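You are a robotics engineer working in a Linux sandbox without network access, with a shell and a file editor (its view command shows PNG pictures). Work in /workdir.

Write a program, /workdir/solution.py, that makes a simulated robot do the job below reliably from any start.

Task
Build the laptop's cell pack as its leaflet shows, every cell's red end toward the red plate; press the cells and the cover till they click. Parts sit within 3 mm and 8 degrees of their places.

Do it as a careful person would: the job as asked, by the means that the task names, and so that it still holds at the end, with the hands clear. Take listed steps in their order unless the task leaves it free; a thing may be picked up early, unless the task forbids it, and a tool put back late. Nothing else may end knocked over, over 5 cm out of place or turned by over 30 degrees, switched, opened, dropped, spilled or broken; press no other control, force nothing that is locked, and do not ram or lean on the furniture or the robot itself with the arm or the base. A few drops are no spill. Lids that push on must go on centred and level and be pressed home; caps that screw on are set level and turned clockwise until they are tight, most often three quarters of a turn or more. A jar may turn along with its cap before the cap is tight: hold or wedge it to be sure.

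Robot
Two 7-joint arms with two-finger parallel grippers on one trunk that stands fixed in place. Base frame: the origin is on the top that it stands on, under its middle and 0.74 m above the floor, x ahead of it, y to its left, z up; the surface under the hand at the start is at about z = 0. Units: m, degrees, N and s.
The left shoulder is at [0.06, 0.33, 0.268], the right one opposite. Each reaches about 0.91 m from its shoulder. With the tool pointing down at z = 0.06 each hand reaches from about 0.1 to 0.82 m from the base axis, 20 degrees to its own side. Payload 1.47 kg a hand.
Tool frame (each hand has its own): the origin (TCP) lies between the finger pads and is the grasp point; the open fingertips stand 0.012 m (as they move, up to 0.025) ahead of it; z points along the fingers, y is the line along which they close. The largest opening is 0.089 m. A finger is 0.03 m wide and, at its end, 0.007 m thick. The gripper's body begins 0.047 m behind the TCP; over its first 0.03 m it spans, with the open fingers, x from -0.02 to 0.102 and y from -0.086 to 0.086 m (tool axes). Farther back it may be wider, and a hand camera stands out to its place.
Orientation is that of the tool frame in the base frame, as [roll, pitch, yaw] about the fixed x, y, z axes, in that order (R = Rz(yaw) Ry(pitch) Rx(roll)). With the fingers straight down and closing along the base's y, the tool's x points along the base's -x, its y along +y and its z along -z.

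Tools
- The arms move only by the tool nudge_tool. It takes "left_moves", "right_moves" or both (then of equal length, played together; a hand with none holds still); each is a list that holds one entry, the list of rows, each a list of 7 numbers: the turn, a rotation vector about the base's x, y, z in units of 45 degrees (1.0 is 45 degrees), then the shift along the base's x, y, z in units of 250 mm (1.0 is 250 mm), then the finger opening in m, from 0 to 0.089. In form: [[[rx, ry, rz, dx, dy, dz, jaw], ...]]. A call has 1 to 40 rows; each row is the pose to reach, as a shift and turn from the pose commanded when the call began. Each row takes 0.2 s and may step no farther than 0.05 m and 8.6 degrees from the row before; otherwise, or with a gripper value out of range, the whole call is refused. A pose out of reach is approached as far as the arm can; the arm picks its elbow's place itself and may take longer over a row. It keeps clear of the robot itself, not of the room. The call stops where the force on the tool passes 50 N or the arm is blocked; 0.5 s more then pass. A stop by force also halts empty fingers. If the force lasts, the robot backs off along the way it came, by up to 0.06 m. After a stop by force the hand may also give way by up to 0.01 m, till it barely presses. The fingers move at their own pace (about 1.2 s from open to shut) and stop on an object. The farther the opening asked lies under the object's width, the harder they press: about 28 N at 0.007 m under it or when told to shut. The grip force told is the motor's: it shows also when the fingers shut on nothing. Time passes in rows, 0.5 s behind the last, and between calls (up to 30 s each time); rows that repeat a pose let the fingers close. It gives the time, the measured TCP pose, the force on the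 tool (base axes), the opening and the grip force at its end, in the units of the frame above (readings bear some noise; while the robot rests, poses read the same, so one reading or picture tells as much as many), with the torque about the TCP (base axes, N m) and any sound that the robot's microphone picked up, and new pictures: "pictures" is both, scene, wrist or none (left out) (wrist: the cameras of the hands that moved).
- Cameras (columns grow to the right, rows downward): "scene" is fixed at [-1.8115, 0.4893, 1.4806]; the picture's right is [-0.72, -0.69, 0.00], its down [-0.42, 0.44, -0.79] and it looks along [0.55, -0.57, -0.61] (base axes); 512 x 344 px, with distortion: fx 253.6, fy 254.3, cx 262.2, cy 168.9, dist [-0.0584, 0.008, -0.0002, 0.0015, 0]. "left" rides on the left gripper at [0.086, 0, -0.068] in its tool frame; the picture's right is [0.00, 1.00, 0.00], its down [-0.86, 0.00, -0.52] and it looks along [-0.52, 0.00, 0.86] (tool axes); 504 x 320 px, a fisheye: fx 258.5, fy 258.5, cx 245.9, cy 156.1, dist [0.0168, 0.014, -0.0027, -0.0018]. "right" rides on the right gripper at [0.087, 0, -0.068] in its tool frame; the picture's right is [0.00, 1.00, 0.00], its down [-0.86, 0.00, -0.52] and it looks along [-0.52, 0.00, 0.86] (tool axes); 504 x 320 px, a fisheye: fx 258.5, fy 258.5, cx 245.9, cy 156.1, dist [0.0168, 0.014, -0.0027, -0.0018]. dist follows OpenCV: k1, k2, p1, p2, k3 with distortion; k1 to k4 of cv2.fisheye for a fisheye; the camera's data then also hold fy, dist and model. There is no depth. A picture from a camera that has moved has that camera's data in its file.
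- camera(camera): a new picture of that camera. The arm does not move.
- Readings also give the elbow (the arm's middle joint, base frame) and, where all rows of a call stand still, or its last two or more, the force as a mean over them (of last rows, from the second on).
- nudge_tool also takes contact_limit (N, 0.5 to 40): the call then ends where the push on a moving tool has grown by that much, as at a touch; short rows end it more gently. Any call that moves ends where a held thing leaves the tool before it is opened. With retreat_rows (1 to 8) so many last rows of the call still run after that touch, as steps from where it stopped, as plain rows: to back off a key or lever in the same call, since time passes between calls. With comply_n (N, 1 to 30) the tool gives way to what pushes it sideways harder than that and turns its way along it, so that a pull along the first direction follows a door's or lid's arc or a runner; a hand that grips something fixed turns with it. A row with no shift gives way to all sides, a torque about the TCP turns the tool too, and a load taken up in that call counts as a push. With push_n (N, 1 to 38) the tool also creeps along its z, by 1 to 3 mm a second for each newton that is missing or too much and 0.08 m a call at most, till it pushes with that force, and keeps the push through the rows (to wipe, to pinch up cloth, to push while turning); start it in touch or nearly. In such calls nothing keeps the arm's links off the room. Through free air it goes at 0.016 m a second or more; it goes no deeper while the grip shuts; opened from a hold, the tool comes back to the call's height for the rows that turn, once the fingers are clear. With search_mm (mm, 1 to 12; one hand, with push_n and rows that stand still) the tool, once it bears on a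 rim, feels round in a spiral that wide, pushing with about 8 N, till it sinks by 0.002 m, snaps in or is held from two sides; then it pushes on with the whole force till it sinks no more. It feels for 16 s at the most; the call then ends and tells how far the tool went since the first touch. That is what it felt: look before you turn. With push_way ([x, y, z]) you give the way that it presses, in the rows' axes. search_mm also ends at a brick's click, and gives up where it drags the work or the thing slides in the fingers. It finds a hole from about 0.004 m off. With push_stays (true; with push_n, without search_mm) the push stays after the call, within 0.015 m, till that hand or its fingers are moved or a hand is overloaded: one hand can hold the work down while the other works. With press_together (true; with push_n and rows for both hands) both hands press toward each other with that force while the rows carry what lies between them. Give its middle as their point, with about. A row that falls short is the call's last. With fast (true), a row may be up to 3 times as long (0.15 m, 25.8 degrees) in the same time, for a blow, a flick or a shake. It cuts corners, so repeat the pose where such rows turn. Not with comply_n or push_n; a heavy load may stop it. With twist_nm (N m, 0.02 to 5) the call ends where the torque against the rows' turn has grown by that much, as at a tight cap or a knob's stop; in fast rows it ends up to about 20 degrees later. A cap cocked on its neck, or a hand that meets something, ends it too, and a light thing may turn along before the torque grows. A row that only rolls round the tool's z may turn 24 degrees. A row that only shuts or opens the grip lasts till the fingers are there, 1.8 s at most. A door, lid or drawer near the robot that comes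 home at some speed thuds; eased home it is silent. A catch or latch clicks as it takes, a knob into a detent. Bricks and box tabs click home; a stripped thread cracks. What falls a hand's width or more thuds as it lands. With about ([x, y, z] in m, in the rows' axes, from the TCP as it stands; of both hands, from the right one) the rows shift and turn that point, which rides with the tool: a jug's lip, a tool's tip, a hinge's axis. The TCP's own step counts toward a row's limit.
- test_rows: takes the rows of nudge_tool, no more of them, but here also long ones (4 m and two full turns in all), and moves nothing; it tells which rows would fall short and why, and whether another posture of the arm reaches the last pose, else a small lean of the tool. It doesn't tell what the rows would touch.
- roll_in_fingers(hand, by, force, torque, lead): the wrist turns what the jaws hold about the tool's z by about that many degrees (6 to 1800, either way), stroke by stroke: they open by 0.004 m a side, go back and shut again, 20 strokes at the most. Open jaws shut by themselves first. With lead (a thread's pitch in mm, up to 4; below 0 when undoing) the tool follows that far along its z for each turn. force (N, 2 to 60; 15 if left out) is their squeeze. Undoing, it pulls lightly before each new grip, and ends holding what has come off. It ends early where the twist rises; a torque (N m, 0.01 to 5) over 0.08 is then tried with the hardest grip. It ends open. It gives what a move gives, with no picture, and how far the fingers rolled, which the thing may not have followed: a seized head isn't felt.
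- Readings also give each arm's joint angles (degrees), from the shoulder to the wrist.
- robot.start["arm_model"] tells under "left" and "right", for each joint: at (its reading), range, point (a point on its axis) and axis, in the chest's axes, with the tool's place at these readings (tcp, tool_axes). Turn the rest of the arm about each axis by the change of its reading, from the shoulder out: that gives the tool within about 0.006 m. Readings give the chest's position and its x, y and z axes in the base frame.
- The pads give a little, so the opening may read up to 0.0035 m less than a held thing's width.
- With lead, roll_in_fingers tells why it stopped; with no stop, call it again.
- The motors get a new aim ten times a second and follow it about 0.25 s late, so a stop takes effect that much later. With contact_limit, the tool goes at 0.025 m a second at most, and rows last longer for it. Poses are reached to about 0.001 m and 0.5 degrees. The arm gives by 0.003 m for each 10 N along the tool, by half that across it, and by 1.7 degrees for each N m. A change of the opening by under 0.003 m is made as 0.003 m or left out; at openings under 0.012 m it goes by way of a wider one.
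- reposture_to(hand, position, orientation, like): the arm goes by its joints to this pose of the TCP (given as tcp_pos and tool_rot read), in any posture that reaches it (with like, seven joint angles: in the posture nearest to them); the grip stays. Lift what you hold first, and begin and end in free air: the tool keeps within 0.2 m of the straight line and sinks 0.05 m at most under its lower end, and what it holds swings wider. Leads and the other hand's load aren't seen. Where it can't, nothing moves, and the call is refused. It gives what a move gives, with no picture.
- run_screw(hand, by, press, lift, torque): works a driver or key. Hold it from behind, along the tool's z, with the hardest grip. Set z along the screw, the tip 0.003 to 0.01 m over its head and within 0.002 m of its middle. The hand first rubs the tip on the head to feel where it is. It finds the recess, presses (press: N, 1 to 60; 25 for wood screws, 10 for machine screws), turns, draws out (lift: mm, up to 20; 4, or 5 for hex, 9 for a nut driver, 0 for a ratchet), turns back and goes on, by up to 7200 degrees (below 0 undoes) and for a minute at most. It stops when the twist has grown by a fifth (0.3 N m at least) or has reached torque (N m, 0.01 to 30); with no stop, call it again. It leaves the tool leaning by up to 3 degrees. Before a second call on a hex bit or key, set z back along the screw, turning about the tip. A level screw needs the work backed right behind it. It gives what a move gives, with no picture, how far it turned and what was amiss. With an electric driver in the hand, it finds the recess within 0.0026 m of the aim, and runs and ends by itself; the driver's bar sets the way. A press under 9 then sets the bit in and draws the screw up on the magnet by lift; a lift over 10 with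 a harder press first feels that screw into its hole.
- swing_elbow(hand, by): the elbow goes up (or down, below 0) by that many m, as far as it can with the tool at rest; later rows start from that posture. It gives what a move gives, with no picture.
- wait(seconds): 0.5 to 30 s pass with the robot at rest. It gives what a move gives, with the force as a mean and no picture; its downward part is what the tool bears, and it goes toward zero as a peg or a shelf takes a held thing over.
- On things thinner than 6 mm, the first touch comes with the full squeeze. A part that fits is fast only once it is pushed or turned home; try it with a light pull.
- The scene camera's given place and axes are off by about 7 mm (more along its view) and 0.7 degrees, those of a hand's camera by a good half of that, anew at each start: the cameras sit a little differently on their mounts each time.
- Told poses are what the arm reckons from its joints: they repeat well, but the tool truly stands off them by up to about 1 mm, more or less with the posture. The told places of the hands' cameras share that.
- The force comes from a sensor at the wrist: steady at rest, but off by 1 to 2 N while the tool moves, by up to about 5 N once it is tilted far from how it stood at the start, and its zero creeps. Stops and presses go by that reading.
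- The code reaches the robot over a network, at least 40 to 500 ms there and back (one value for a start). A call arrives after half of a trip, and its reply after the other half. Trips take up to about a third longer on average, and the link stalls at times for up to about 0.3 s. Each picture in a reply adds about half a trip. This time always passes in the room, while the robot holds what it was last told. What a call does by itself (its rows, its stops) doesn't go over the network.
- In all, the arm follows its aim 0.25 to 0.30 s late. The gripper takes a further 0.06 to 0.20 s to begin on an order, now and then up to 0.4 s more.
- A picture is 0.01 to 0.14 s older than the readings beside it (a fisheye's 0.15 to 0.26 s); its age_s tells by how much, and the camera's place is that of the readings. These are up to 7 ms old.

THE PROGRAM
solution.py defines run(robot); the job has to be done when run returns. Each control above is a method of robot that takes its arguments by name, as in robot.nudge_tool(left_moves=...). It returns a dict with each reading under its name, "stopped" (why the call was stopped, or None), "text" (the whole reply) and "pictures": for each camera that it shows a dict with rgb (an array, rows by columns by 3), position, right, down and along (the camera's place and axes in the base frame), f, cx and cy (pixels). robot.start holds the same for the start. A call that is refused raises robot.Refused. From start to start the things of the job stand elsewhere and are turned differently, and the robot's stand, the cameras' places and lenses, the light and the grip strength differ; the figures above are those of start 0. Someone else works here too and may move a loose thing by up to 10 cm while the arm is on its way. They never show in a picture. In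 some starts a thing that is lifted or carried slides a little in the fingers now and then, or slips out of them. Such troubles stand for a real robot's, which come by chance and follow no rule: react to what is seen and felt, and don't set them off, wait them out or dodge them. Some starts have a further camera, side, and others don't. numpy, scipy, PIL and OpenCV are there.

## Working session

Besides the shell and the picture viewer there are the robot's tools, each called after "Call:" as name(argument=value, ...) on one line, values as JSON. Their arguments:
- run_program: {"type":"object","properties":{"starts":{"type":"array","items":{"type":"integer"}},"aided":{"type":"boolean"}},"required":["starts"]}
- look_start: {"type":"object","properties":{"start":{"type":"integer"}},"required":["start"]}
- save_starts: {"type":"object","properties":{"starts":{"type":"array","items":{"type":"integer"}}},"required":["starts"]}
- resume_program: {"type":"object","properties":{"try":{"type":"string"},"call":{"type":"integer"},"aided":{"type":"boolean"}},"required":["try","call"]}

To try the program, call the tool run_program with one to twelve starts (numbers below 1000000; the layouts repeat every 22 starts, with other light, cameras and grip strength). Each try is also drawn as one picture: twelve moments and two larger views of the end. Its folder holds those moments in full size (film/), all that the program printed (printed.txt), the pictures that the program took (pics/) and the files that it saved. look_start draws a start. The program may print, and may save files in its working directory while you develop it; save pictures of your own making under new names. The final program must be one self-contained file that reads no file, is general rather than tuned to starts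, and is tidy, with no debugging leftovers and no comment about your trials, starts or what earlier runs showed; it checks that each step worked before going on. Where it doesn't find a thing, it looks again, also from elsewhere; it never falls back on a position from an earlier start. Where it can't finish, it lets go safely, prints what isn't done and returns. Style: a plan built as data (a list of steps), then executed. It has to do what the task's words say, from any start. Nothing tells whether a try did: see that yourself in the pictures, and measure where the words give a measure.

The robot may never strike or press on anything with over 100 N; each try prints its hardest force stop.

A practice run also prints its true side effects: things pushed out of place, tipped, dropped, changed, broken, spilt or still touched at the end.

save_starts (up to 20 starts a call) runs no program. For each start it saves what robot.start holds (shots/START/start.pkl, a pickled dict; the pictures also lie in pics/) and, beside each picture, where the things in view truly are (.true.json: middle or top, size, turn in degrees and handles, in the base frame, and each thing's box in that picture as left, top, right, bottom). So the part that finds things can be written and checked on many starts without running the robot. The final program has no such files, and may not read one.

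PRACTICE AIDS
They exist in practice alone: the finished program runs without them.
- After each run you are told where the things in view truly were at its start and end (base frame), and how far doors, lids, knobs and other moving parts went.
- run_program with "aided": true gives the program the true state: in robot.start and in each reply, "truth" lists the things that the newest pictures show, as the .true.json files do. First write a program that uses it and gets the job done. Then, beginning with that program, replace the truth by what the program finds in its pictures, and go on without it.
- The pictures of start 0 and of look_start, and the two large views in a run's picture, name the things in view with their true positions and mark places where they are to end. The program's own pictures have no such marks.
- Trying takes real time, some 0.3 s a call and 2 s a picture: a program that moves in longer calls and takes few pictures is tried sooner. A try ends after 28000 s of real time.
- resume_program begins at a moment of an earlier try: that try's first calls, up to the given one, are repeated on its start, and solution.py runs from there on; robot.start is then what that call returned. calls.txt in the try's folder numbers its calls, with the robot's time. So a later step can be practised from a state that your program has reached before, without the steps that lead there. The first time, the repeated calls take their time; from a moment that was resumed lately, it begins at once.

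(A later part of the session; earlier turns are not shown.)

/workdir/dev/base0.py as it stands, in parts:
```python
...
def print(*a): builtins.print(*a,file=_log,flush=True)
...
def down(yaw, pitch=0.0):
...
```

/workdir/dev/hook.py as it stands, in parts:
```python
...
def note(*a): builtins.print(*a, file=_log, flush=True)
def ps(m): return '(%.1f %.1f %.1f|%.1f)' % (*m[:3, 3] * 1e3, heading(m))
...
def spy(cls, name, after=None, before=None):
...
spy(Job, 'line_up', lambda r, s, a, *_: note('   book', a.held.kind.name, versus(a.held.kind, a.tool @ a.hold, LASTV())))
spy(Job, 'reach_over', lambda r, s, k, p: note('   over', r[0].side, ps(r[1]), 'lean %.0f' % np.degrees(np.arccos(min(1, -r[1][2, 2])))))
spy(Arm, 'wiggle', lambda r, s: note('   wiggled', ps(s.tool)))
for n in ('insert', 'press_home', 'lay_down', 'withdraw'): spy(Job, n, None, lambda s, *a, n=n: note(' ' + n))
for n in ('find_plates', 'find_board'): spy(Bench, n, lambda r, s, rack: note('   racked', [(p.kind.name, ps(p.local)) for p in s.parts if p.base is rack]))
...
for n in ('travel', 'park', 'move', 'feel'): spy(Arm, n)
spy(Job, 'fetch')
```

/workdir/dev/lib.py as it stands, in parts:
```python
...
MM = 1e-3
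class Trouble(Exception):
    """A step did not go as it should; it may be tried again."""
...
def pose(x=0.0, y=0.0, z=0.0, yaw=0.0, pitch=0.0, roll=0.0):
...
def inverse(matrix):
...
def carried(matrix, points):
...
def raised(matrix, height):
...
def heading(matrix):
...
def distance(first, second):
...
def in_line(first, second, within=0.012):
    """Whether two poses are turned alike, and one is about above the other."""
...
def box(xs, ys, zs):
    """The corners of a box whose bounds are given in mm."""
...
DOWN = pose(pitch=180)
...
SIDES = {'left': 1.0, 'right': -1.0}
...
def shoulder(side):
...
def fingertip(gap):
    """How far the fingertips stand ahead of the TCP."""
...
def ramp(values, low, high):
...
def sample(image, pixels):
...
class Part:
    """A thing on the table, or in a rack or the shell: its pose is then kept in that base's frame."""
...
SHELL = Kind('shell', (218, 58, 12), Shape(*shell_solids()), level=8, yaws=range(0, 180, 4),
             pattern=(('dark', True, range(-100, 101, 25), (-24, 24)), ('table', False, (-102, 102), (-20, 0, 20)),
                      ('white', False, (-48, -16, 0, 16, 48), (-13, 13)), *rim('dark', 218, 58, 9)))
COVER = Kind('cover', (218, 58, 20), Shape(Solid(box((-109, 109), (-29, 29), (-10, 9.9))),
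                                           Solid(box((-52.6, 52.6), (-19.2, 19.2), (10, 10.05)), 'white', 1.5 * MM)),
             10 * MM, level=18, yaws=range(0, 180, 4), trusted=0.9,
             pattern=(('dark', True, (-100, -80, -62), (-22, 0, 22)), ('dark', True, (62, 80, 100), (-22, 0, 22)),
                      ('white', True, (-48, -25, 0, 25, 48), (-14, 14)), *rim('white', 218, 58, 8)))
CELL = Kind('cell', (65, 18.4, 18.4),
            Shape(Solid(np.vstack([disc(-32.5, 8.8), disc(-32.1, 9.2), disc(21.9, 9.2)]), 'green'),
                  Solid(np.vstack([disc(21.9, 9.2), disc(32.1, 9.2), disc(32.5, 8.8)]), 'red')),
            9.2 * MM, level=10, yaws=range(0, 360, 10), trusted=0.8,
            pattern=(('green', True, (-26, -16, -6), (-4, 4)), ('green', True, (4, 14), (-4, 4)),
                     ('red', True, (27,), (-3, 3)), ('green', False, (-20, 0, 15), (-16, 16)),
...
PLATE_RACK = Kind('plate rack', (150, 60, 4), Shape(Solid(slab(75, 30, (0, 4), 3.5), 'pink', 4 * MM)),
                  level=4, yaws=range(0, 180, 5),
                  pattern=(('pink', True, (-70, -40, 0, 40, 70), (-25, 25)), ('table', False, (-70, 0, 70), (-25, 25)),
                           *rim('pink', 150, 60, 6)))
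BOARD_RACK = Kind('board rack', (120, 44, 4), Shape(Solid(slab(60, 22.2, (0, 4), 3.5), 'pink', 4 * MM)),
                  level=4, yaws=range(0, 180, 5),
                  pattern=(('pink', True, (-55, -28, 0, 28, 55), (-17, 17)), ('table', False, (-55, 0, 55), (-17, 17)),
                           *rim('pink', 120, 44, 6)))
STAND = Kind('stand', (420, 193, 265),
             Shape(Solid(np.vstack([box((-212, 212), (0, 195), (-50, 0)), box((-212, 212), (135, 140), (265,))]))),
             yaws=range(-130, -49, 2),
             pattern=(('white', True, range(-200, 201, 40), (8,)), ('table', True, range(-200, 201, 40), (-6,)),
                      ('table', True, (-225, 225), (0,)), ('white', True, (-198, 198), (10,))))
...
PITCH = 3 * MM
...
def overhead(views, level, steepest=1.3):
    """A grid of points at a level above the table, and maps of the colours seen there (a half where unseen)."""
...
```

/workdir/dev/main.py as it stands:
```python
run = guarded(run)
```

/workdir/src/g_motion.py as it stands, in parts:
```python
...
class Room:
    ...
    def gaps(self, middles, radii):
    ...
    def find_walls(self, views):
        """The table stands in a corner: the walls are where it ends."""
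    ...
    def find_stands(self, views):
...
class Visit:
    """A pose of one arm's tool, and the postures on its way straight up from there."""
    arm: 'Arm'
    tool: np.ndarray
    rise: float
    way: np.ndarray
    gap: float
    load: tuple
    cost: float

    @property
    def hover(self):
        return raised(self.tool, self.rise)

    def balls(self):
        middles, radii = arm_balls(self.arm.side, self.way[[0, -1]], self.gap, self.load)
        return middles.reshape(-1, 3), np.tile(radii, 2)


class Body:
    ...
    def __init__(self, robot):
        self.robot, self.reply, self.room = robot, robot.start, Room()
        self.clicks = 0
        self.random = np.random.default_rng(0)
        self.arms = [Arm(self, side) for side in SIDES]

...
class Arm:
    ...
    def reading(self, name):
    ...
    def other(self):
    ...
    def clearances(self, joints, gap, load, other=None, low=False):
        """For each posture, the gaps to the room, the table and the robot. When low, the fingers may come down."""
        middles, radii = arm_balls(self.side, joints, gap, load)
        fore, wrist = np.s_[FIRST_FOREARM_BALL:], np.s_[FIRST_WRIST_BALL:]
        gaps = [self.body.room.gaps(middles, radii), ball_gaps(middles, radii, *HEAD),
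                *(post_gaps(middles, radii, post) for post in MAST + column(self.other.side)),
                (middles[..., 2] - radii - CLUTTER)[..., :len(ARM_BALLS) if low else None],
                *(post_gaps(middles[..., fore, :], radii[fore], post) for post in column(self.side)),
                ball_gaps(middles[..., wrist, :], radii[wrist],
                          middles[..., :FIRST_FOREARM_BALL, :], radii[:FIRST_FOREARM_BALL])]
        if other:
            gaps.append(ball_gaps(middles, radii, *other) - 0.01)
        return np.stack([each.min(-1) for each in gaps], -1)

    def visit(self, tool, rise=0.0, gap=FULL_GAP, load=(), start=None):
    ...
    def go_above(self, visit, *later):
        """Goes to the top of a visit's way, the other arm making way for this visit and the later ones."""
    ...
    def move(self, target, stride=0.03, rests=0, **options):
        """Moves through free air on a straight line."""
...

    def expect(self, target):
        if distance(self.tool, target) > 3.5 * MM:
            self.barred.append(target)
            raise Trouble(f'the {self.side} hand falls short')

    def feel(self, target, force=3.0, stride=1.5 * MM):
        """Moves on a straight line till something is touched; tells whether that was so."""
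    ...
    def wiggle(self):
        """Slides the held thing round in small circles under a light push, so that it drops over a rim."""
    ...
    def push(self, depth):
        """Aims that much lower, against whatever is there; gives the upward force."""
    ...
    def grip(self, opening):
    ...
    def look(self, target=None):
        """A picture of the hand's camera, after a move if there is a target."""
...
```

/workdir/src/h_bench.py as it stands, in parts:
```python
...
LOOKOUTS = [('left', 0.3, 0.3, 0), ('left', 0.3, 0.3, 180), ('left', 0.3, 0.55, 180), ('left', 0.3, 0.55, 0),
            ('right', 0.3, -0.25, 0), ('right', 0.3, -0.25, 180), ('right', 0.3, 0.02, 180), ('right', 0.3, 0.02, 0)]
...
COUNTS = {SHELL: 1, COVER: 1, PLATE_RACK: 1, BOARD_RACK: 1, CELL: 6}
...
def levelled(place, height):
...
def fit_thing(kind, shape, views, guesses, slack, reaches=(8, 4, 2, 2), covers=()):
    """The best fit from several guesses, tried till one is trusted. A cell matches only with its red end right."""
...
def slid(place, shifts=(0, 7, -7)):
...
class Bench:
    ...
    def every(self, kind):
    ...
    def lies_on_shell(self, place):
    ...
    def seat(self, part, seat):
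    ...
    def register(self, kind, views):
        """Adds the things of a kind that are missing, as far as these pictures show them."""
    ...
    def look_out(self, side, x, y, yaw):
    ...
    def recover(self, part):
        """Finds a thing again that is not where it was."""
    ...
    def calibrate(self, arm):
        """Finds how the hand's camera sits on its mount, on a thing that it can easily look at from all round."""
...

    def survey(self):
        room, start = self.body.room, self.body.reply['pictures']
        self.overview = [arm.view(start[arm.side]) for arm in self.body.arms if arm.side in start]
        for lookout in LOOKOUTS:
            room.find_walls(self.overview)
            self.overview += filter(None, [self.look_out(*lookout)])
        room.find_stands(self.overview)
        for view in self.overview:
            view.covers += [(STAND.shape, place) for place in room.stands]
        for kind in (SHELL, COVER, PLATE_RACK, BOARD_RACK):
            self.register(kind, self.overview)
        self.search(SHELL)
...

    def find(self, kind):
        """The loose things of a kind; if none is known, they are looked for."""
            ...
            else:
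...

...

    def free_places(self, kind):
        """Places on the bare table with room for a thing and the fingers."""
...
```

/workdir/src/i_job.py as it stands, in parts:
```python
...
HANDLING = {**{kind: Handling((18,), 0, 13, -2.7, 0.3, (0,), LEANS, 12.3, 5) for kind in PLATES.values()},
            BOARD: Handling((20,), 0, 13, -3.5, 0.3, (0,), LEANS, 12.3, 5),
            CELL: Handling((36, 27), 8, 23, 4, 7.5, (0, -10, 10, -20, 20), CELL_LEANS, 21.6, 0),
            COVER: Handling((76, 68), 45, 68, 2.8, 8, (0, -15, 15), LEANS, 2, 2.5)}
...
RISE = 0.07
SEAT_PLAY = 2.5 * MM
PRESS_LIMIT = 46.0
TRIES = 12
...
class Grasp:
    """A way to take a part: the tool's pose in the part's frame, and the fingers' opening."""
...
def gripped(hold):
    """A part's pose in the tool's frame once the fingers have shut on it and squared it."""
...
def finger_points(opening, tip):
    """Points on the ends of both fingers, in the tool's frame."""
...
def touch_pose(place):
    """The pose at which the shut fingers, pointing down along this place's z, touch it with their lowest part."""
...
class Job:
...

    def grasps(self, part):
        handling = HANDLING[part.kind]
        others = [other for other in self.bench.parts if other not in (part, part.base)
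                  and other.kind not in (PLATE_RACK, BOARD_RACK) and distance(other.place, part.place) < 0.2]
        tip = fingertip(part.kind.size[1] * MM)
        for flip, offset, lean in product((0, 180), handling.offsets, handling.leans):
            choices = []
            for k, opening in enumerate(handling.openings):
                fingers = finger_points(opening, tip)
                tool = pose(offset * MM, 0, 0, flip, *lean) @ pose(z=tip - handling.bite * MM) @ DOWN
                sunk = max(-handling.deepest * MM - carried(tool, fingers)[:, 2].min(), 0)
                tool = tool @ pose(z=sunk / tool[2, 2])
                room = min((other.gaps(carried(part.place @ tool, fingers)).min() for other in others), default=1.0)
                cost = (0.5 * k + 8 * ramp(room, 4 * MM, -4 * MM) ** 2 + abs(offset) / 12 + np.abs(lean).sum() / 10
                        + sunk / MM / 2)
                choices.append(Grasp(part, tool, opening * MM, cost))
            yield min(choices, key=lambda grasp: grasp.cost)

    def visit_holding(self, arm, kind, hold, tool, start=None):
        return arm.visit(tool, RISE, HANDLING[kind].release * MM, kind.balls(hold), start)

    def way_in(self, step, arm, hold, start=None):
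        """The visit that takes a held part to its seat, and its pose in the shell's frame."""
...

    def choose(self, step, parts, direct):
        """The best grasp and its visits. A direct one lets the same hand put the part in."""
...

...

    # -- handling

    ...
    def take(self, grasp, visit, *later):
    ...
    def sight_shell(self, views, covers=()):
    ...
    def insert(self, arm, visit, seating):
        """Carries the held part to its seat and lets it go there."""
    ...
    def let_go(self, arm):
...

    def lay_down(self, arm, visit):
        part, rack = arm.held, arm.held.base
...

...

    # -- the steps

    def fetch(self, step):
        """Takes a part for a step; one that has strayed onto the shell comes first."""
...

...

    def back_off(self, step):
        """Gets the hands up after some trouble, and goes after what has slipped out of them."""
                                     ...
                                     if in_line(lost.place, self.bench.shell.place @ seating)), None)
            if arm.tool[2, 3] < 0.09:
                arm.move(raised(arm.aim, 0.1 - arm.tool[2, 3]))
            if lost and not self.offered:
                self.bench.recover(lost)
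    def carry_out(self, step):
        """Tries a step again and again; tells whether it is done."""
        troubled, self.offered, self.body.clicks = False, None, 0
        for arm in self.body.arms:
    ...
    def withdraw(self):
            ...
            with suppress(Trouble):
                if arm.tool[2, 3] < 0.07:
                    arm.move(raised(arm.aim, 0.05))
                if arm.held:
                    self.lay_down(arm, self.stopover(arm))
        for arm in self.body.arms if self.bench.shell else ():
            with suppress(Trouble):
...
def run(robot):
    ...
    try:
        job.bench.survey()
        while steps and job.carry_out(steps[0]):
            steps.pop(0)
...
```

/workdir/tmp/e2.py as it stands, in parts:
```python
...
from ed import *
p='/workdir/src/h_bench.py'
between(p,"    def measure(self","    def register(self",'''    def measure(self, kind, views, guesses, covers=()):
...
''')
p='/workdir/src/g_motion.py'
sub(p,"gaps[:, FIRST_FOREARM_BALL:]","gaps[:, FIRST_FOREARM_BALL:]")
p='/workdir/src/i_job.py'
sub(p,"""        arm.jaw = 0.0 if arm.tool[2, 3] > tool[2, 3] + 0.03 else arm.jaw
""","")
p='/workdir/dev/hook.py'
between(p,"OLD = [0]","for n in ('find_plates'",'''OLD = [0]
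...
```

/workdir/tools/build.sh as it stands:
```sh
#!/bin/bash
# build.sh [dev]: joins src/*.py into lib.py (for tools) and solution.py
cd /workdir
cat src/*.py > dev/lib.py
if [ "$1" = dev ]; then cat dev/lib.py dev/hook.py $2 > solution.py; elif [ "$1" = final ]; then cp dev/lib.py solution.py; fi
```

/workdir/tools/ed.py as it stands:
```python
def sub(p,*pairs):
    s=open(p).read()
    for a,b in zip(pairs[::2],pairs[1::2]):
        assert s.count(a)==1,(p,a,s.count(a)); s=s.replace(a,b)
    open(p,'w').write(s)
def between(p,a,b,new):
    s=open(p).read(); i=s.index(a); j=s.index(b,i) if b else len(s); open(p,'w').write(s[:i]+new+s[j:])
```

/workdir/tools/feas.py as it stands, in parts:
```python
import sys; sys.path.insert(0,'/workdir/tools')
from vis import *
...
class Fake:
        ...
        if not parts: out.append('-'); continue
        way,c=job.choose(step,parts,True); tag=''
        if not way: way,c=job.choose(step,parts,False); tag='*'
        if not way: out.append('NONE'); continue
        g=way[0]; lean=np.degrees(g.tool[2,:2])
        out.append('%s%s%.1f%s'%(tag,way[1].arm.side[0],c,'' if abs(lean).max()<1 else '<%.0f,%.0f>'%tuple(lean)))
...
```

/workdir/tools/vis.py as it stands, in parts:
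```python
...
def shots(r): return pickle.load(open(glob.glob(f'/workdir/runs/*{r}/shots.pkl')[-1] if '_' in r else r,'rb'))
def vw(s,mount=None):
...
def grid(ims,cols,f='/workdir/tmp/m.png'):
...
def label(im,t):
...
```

View /workdir/runs/030_start2/film.png

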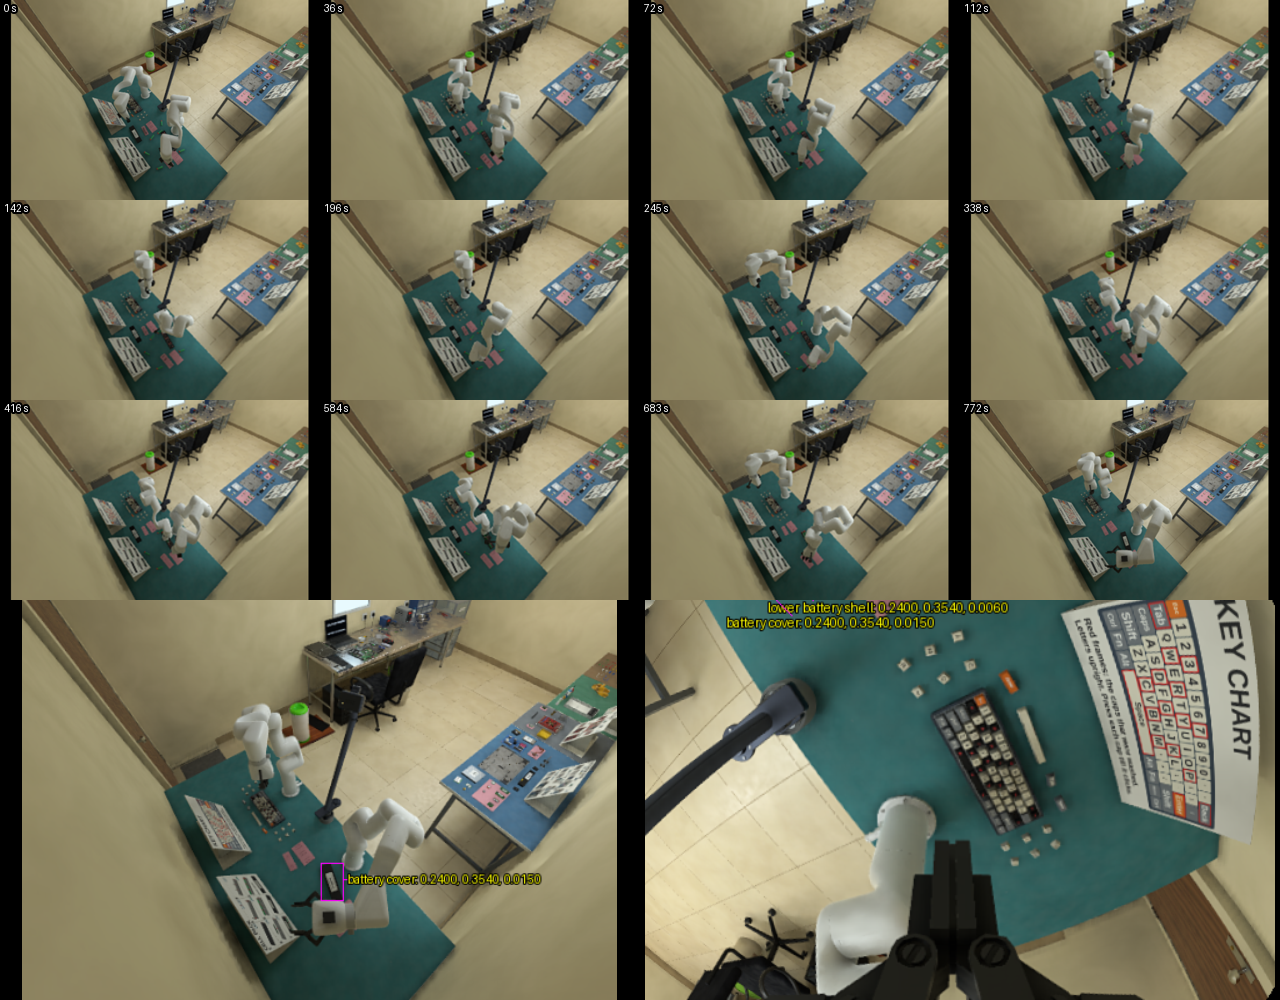

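```bash
cd /workdir && cat > tmp/e3.py <<'EOF'
import sys; sys.path.insert(0,'/workdir/tools')
from ed import *
p='/workdir/src/g_motion.py'
sub(p,"""        self.clicks = 0
""","""        self.clicks = 0
        self.leeway = 0.0   # how much closer than otherwise the arms may come to things
""",
"""        return np.stack([each.min(-1) for each in gaps], -1)
""","""        return np.stack([each.min(-1) for each in gaps], -1) + self.body.leeway
""",
"""    def expect(self, target):""","""    def lift(self):
        if self.tool[2, 3] < 0.09:
            self.move(raised(self.aim, 0.1 - self.tool[2, 3]))

    def expect(self, target):""")
p='/workdir/src/h_bench.py'
between(p,"    def survey(self","    def find(self",'''    def take_stock(self):
        room = self.body.room
        room.find_stands(self.overview)
        for view in self.overview:
            view.covers[1:] = [(STAND.shape, place) for place in room.stands]
        self.parts = self.every(SHELL)
        for kind in COUNTS:
            self.register(kind, self.overview)

    def survey(self):
        """Looks over the table, calibrates the hands' cameras and reads the pictures anew."""
        start = self.body.reply['pictures']
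        self.overview = [arm.view(start[arm.side]) for arm in self.body.arms if arm.side in start]
        for lookout in LOOKOUTS:
            self.body.room.find_walls(self.overview)
            self.overview += filter(None, [self.look_out(*lookout)])
        self.take_stock()
        self.find(SHELL)
        for arm in self.body.arms:
            self.calibrate(arm)
        self.take_stock()

''')
between(p,"    def free_places(self",None,'''    def free_room(self, ignored):
        """A grid of points on the table, and how far each is from the nearest thing but the ignored one."""
        points, maps, _ = overhead(self.overview, 0.0)
        bare = np.uint8(maps['table'] > 0.7)
        bare[ignored.gaps(points + [0, 0, ignored.place[2, 3] + MM]) < 0.015] = 1
        for part in (part for part in self.parts if part is not ignored):
            bare[part.gaps(points + [0, 0, part.place[2, 3] + MM]) < 0] = 0
        return points, cv2.distanceTransform(bare, cv2.DIST_L2, 5) * PITCH

    def free_places(self, part):
        """Places on the bare table with room for a thing and the fingers."""
        points, room = self.free_room(part)
        return points[::7, ::7][room[::7, ::7] > part.kind.size[0] * MM / 2 + 0.015]

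    def roomy_place(self):
        """The place near the shell's own that leaves the hands the most room beside the arms' columns."""
        points, room = self.free_room(self.shell)
        spine, outline = box(range(-80, 81, 20), [0], [0]), box(range(-110, 111, 10), (-29, 0, 29), [0])

        def cost(step):
            place = self.shell.place @ pose(step[0] * MM, step[1] * MM, 0, step[2])
            apart = min(np.linalg.norm((carried(place, spine) - shoulder(side))[:, :2], axis=1).min() for side in SIDES)
            cells = (carried(place, outline) - points[0, 0])[None, :, 1::-1] / PITCH
            return (max(0.195 - apart, 0) + 3 * max(0.015 - sample(room, cells).min(), 0)
                    + 0.2 * MM * np.linalg.norm(step))

        steps = [step for step in product(range(-40, 41, 5), range(-40, 41, 5), range(-12, 13, 4))
                 if np.hypot(*step[:2]) <= 40]
        x, y, yaw = min(steps, key=cost)
        return self.shell.place @ pose(x * MM, y * MM, 0, yaw)


''')
p='/workdir/src/i_job.py'
between(p,"    def grasps(self","    def visit_holding(",'''    def grasps(self, part):
        handling = HANDLING[part.kind]
        others = [other for other in self.bench.parts if other not in (part, part.base)
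                  and other.kind not in (PLATE_RACK, BOARD_RACK) and distance(other.place, part.place) < 0.2]
        tip = fingertip(part.kind.size[1] * MM)
        for flip, offset, lean, opening in product((0, 180), handling.offsets, handling.leans, handling.openings):
            fingers = finger_points(opening, tip)
            tool = pose(offset * MM, 0, 0, flip, *lean) @ pose(z=tip - handling.bite * MM) @ DOWN
            sunk = max(-handling.deepest * MM - carried(tool, fingers)[:, 2].min(), 0)
            tool = tool @ pose(z=sunk / tool[2, 2])
            room = min((other.gaps(carried(part.place @ tool, fingers)).min() for other in others), default=1.0)
            cost = (0.5 * (opening < handling.openings[0]) + 8 * ramp(room, 4 * MM, -4 * MM) ** 2 + sunk / MM / 2
                    + abs(offset) / 12 + np.abs(lean).sum() / 10 + abs(offset * lean[0]) / 100)
            yield Grasp(part, tool, opening * MM, cost)

''')
between(p,"    def choose(self","    # -- handling",'''    def choose(self, step, parts, least=np.inf):
        """The best grasp that costs less than given, and its visits. For a step, the same hand puts the part in."""
        best = None
        grasps = sorted((grasp for part in parts for grasp in self.grasps(part)), key=lambda grasp: grasp.cost)
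        for grasp, arm in product(grasps, self.body.arms):
            visits = [grasp.visit(arm) if grasp.cost < least - 0.5 else None]
            if step and visits[0] and grasp.cost + visits[0].cost < least:
                visits.append(self.way_in(step, arm, grasp.hold, visits[0].way[-1])[0])
            if all(visits) and grasp.cost + sum(visit.cost for visit in visits) < least:
                best, least = (grasp, *visits), grasp.cost + sum(visit.cost for visit in visits)
        return best

    def resting_places(self, arm, part):
        """Where a part may be laid down: where it came from and, unless that is a rack, on the bare table."""
        shell = self.bench.shell.place
        if part.base or part.place[2, 3] < part.kind.height + 2 * MM:
            yield part.place
        if not part.base:
            points = self.bench.free_places(part)
            handy = np.array([0.33, 0.5 * (shell[1, 3] + shoulder(arm.side)[1] / 3), 0])
            points = points[np.argsort(np.linalg.norm(points - handy, axis=1))][:96:8]
            for point, turn in product(points, (0, 180, 90, 270)):
                yield pose(*point[:2], part.kind.height, heading(shell) + turn)

    def stopover(self, step, arm, part, hold):
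        """A visit that lays a part down. For a step, a hand can take the part from there to its seat."""
        for place in self.resting_places(arm, part):
            put = self.visit_holding(arm, part.kind, hold, place @ inverse(hold))
            if put and (not step or put.cost < 5 and self.choose(step, [Part(part.kind, place)], 10)):
                return put
        return None

''')
sub(p,"""    cost: float

    def visit(self, arm):""","""    cost: float

    @property
    def hold(self):
        return gripped(inverse(self.tool))

    def visit(self, arm):""")
between(p,"    def lay_down(self","    # -- the steps",'''    def lay_down(self, arm, step=None):
        part, rack = arm.held, arm.held.base
        visit = self.stopover(step, arm, part, arm.hold) or self.stopover(None, arm, part, arm.hold)
        if not visit:
            raise Trouble(f'there is no place to put the {part.kind.name} down')
        arm.go_above(visit)
        arm.move(raised(visit.tool, 0.025))
        arm.feel(raised(visit.tool, -2 * MM), stride=3 * MM)
        self.let_go(arm)
        arm.move(visit.hover)
        if rack:
            self.bench.recover(part)

    def reach_over(self, choices, gap):
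        """Brings a hand above the easiest of some poses in the shell's frame, each given with a cost.
        Gives the arm and that pose."""
        shell, best, least = self.bench.shell, None, np.inf
        for (cost, local), arm in product(choices, self.body.arms):
            if not cost and in_line(arm.tool, shell.place @ local, 0.03) and arm.tool[2, 3] < 0.15:
                return arm, local
        for arm in self.body.arms:
            arm.lift()
        for (cost, local), arm in product(sorted(choices, key=lambda choice: choice[0]), self.body.arms):
            visit = arm.visit(shell.place @ local, RISE, gap) if cost < least else None
            if visit and cost + visit.cost < least:
                best, least = (visit, local), cost + visit.cost
        if not best:
            raise Trouble('no hand gets above the shell')
        best[0].arm.go_above(best[0])
        return best[0].arm, best[1]

    def hover_over(self, arm, local, lying=None):
        """Sees the shell again from close above a pose in its frame, with a part that lies loose in it.
        Gives that pose."""
        shell = self.bench.shell
        planned = shell.place @ local
        view = arm.look(raised(planned, 0.03))
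        if lying and lying[0].kind is COVER:
            found = fit_thing(COVER, COVER.shape, [view], slid(shell.place @ lying[1]), (10, 10, 3, 0, 2, 10))
            if found.match > 0.6 and abs(found.place[2, 3] - lying[1][2, 3]) < 3 * MM:
                shell.place = levelled(found.place @ inverse(lying[1]), 0.0)
        else:
            self.sight_shell([view], [(lying[0].kind.shape, shell.place @ lying[1])] if lying else [])
        if not in_line(shell.place @ local, planned):
            raise Trouble('the shell has moved')
        return shell.place @ local

    def draw_out(self, target):
        """Draws the empty shell over the table by its middle rib."""
        shell = self.bench.shell
        choices = [(1, touch_pose(seat(x, -2, 5, yaw))) for x in (0, 69, -69) for yaw in (0, 180)]
        arm, local = self.reach_over(choices, RIB_OPENING)
        arm.grip(RIB_OPENING)
        tool = self.hover_over(arm, local)
        arm.move(raised(tool, 0.012))
        if arm.feel(tool, 4.0):
            raise Trouble('the fingers do not get down beside the rib')
        arm.grip(0.0)
        try:
            arm.feel(target @ local, 8.0, 3 * MM)
        finally:
            shell.place = levelled(arm.tool @ inverse(local), 0.0)
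            arm.grip(RIB_OPENING)
            arm.lift()
        self.sight_shell([arm.look()])

    def press_home(self, step, part, seating):
        """Feels that a part lies down in its seat, and presses it there if it is to click."""
        top = raised(seating, part.kind.size[2] * MM / 2)
        arm, local = self.reach_over([(np.abs(lean).sum() / 15, touch_pose(top @ pose(0, 0, 0, yaw, *lean)))
                                      for yaw in (0, 180) for lean in HANDLING[part.kind].leans], 0.0)
        tool = self.hover_over(arm, local, (part, seating))
        arm.move(raised(tool, 0.025))
        arm.grip(0.0)
        idle = arm.reading('force')[2]
        touched = arm.feel(raised(tool, -4 * MM), stride=2 * MM)
        if touched and part.kind is COVER and arm.tool[2, 3] > tool[2, 3] + SEAT_PLAY:
            arm.wiggle()
        seated = touched and abs(arm.tool[2, 3] - tool[2, 3]) < SEAT_PLAY
        for _ in range(10 * (seated and step.clicks)):
            if self.body.clicks or arm.push(1.8 * MM) - idle > PRESS_LIMIT:
                break
        arm.move(raised(arm.tool, 0.01), 5 * MM)
        arm.lift()
        if not seated:
            self.offered = None
            self.bench.recover(part)
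            raise Trouble(f'the {part.kind.name} does not lie in its seat')
        if step.clicks and not self.body.clicks:
            raise Trouble('there was no click')

''')
between(p,"    def fetch(self","    def back_off(",'''    def prepare(self):
        """Finds the things, and draws the shell a little away from a column that would hinder the hands."""
        self.bench.survey()
        target = self.bench.roomy_place()
        for _ in range(3):
            if not 0.012 < distance(self.bench.shell.place, target) < 0.045:
                return
            try:
                self.draw_out(target)
            except Trouble as trouble:
                print(f'shell: {trouble}')

    def fetch(self, step):
        """Takes a part for a step; one that has strayed onto the shell comes first."""
        parts = self.bench.find(step.kind)
        parts = [part for part in parts if self.bench.lies_on_shell(part.place)] or parts
        for self.body.leeway in LEEWAYS:
            way = self.choose(step, parts)
            if way:
                return self.take(*way)
            way = self.choose(None, parts)
            if way and self.stopover(step, way[1].arm, way[0].part, way[0].hold):
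                return self.take(*way)
        self.bench.recover(parts[0])
        raise Trouble(f'no hand can bring the {step.kind.name} to its seat')

    def advance(self, step):
        """Takes a step further from where it stands; tells whether it is done."""
        if not self.offered:
            if not self.carrier:
                self.fetch(step)
            arm = self.carrier
            put, seating = self.way_in(step, arm, arm.hold)
            if not put:
                self.lay_down(arm, step)
                return False
            self.insert(arm, put, seating)
        self.press_home(step, *self.offered)
        self.bench.seat(*self.offered)
        return True

''')
sub(p,"""            if arm.tool[2, 3] < 0.09:
                arm.move(raised(arm.aim, 0.1 - arm.tool[2, 3]))
""","""            arm.lift()
""",
"""                if arm.tool[2, 3] < 0.07:
                    arm.move(raised(arm.aim, 0.05))
                if arm.held:
                    self.lay_down(arm, self.stopover(arm))
""","""                arm.lift()
                if arm.held:
                    self.lay_down(arm)
""",
"        job.bench.survey()\n","        job.prepare()\n",
"troubled, self.offered, self.body.clicks = False, None, 0","troubled, self.offered, self.body.clicks, self.body.leeway = False, None, 0, 0.0",
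"SEAT_PLAY = 2.5 * MM\n","LEEWAYS = (0.0, 5 * MM, 10 * MM)\nRIB_OPENING = 14 * MM\nSEAT_PLAY = 2.5 * MM\n")
p='/workdir/dev/hook.py'
sub(p,"lambda r, s, k, p: note('   over'","lambda r, s, *a: note('   over'","('insert', 'press_home',","('insert', 'draw_out', 'press_home',",
"spy(Job, 'fetch')","spy(Job, 'fetch', lambda r, s, st: s.body.leeway and note('!! leeway', s.body.leeway))\nspy(Bench, 'roomy_place', lambda r, s: note('   roomy', ps(s.shell.place), ps(r)))")
sub('/workdir/tools/feas.py',"""way,c=job.choose(step,parts,True); tag=''
        if not way: way,c=job.choose(step,parts,False); tag='*'
        if not way: out.append('NONE'); continue
""","""way=job.choose(step,parts); tag=''
        if not way: way=job.choose(None,parts); tag='*'
        if not way: out.append('NONE'); continue
        c=sum(w.cost for w in way)
""")
EOF
python3 tmp/e3.py; tools/build.sh dev dev/main.py; cat > tools/rp.py <<'EOF'
import sys; sys.path.insert(0,'/workdir/tools')
from feas import *
ims=[]
for run in sys.argv[1:]:
    S=shots(run); n=int(run.split('start')[1]); job=Job(Fake(n%22)); b=job.bench
    mounts={s['hand']:s['mount'] for s in S}
    b.overview=[vw(s,mounts[s['hand']]) for s in S if s['tag']=='']
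    t0=time.time(); b.take_stock(); t1=time.time(); r=b.roomy_place()
    print(run,len(b.overview),ps(b.shell.place),'->',ps(r),'cover',[ps(p.place) for p in b.every(COVER)],[ps(p) for p in job.body.room.stands],'%.1f %.1f'%(t1-t0,time.time()-t1))
    pts,room=b.free_room(b.shell); im=cv2.cvtColor(np.uint8(np.clip(room*5000,0,255)),8); im[room==0]=(0,0,120)
    for pl,c in ((b.shell.place,(255,0,0)),(r,(0,200,0))):
        q=(carried(pl,box((-109,109),(-29,29),[0]))[[0,1,3,2]]-pts[0,0])[:,1::-1]/PITCH; cv2.polylines(im,[np.int32(q)],True,c)
    ims.append(label(im[::-1,::-1][-220:],run))
grid(ims,2)
EOF
python3 tools/rp.py 030_start2 030_start6 026_start13 026_start4 030_start12 021_start8
```

```text
030_start2 10 (213.1 349.5 0.0|-98.2) -> (249.9 359.3 0.0|-90.2) cover ['(467.4 70.2 10.0|-94.1)'] ['(504.0 -309.0 0.0|-90.0)', '(540.0 255.0 0.0|-86.0)'] 12.4 2.2
030_start6 10 (196.7 356.6 0.0|-100.0) -> (231.1 350.5 0.0|-88.0) cover ['(329.8 330.2 10.0|-73.7)'] ['(504.0 -303.0 0.0|-90.0)', '(525.0 420.0 0.0|-94.0)'] 11.3 2.0
026_start13 10 (219.7 342.4 0.0|-75.5) -> (254.9 346.3 0.0|-83.5) cover ['(348.4 282.9 10.0|-87.7)'] ['(501.0 -303.0 0.0|-90.0)', '(528.0 222.0 0.0|-88.0)'] 11.7 2.1
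026_start4 10 (256.1 334.6 0.0|-80.6) -> (256.1 334.6 0.0|-80.6) cover ['(365.4 332.1 10.0|-96.3)'] ['(504.0 -306.0 0.0|-90.0)', '(531.0 273.0 0.0|-100.0)'] 10.8 2.0
030_start12 8 (268.0 -82.1 0.0|-88.7) -> (268.0 -82.1 0.0|-88.7) cover ['(352.5 -63.5 10.0|-87.6)'] ['(411.0 42.0 0.0|-90.0)', '(501.0 -699.0 0.0|-90.0)'] 10.2 1.4
021_start8 10 (269.3 316.5 0.0|-85.8) -> (269.3 316.5 0.0|-85.8) cover ['(355.3 330.5 10.0|-87.9)'] ['(504.0 -303.0 0.0|-90.0)', '(537.0 477.0 0.0|-102.0)'] 13.0 2.1
```

View /workdir/tmp/m.png

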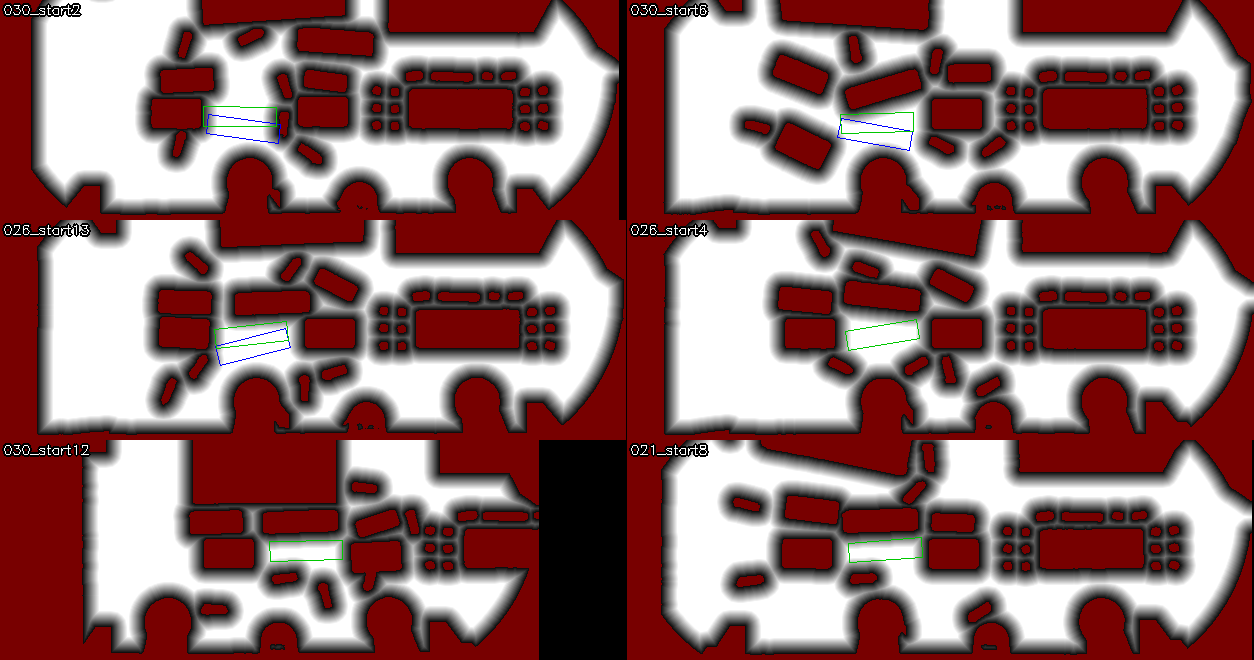

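```bash
cd /workdir && python3 - <<'EOF'
import sys; sys.path.insert(0,'/workdir/tools')
from ed import *
p='/workdir/src/h_bench.py'
sub(p,"def take_stock(self):","def take_stock(self, kinds):","        for kind in COUNTS:\n            self.register(kind, self.overview)","        for kind in kinds:\n            self.register(kind, self.overview)",
"        self.take_stock()\n        self.find(SHELL)","        self.take_stock((SHELL, COVER, PLATE_RACK, BOARD_RACK))\n        self.find(SHELL)","        self.take_stock()\n","        self.take_stock((COVER, PLATE_RACK, BOARD_RACK, CELL))\n")
EOF
tools/build.sh dev dev/main.py; sed -n '36,62p' runs/030_start12/log.txt | cut -c1-170 | grep -v "#"
```

```text
   track shell True (259.2 -85.7 0.0|-89.2) p-0.0 ERR[2.6 -7.8 0.0|-0.2] tilt0 0.82/409
   calibrated right shell False [-0. -0.  0.] [0. 0. 0.] (268.3 -76.3 0.0|-89.0) 0.83/410 0.89/395 0.33/368 0.34/332 0.92/370
   track shell True (259.3 -85.6 0.0|-89.3) p-0.0 ERR[2.5 -7.8 0.0|-0.3] tilt0 0.39/410 0.31/410 0.41/394 0.83/409 0.20/347 0.21/380
   calibrated right shell False [-0. -0.  0.] [0. 0. 0.] (268.0 -76.1 0.0|-89.0) 0.83/409 0.89/395 0.34/368 0.34/329 0.92/369
```

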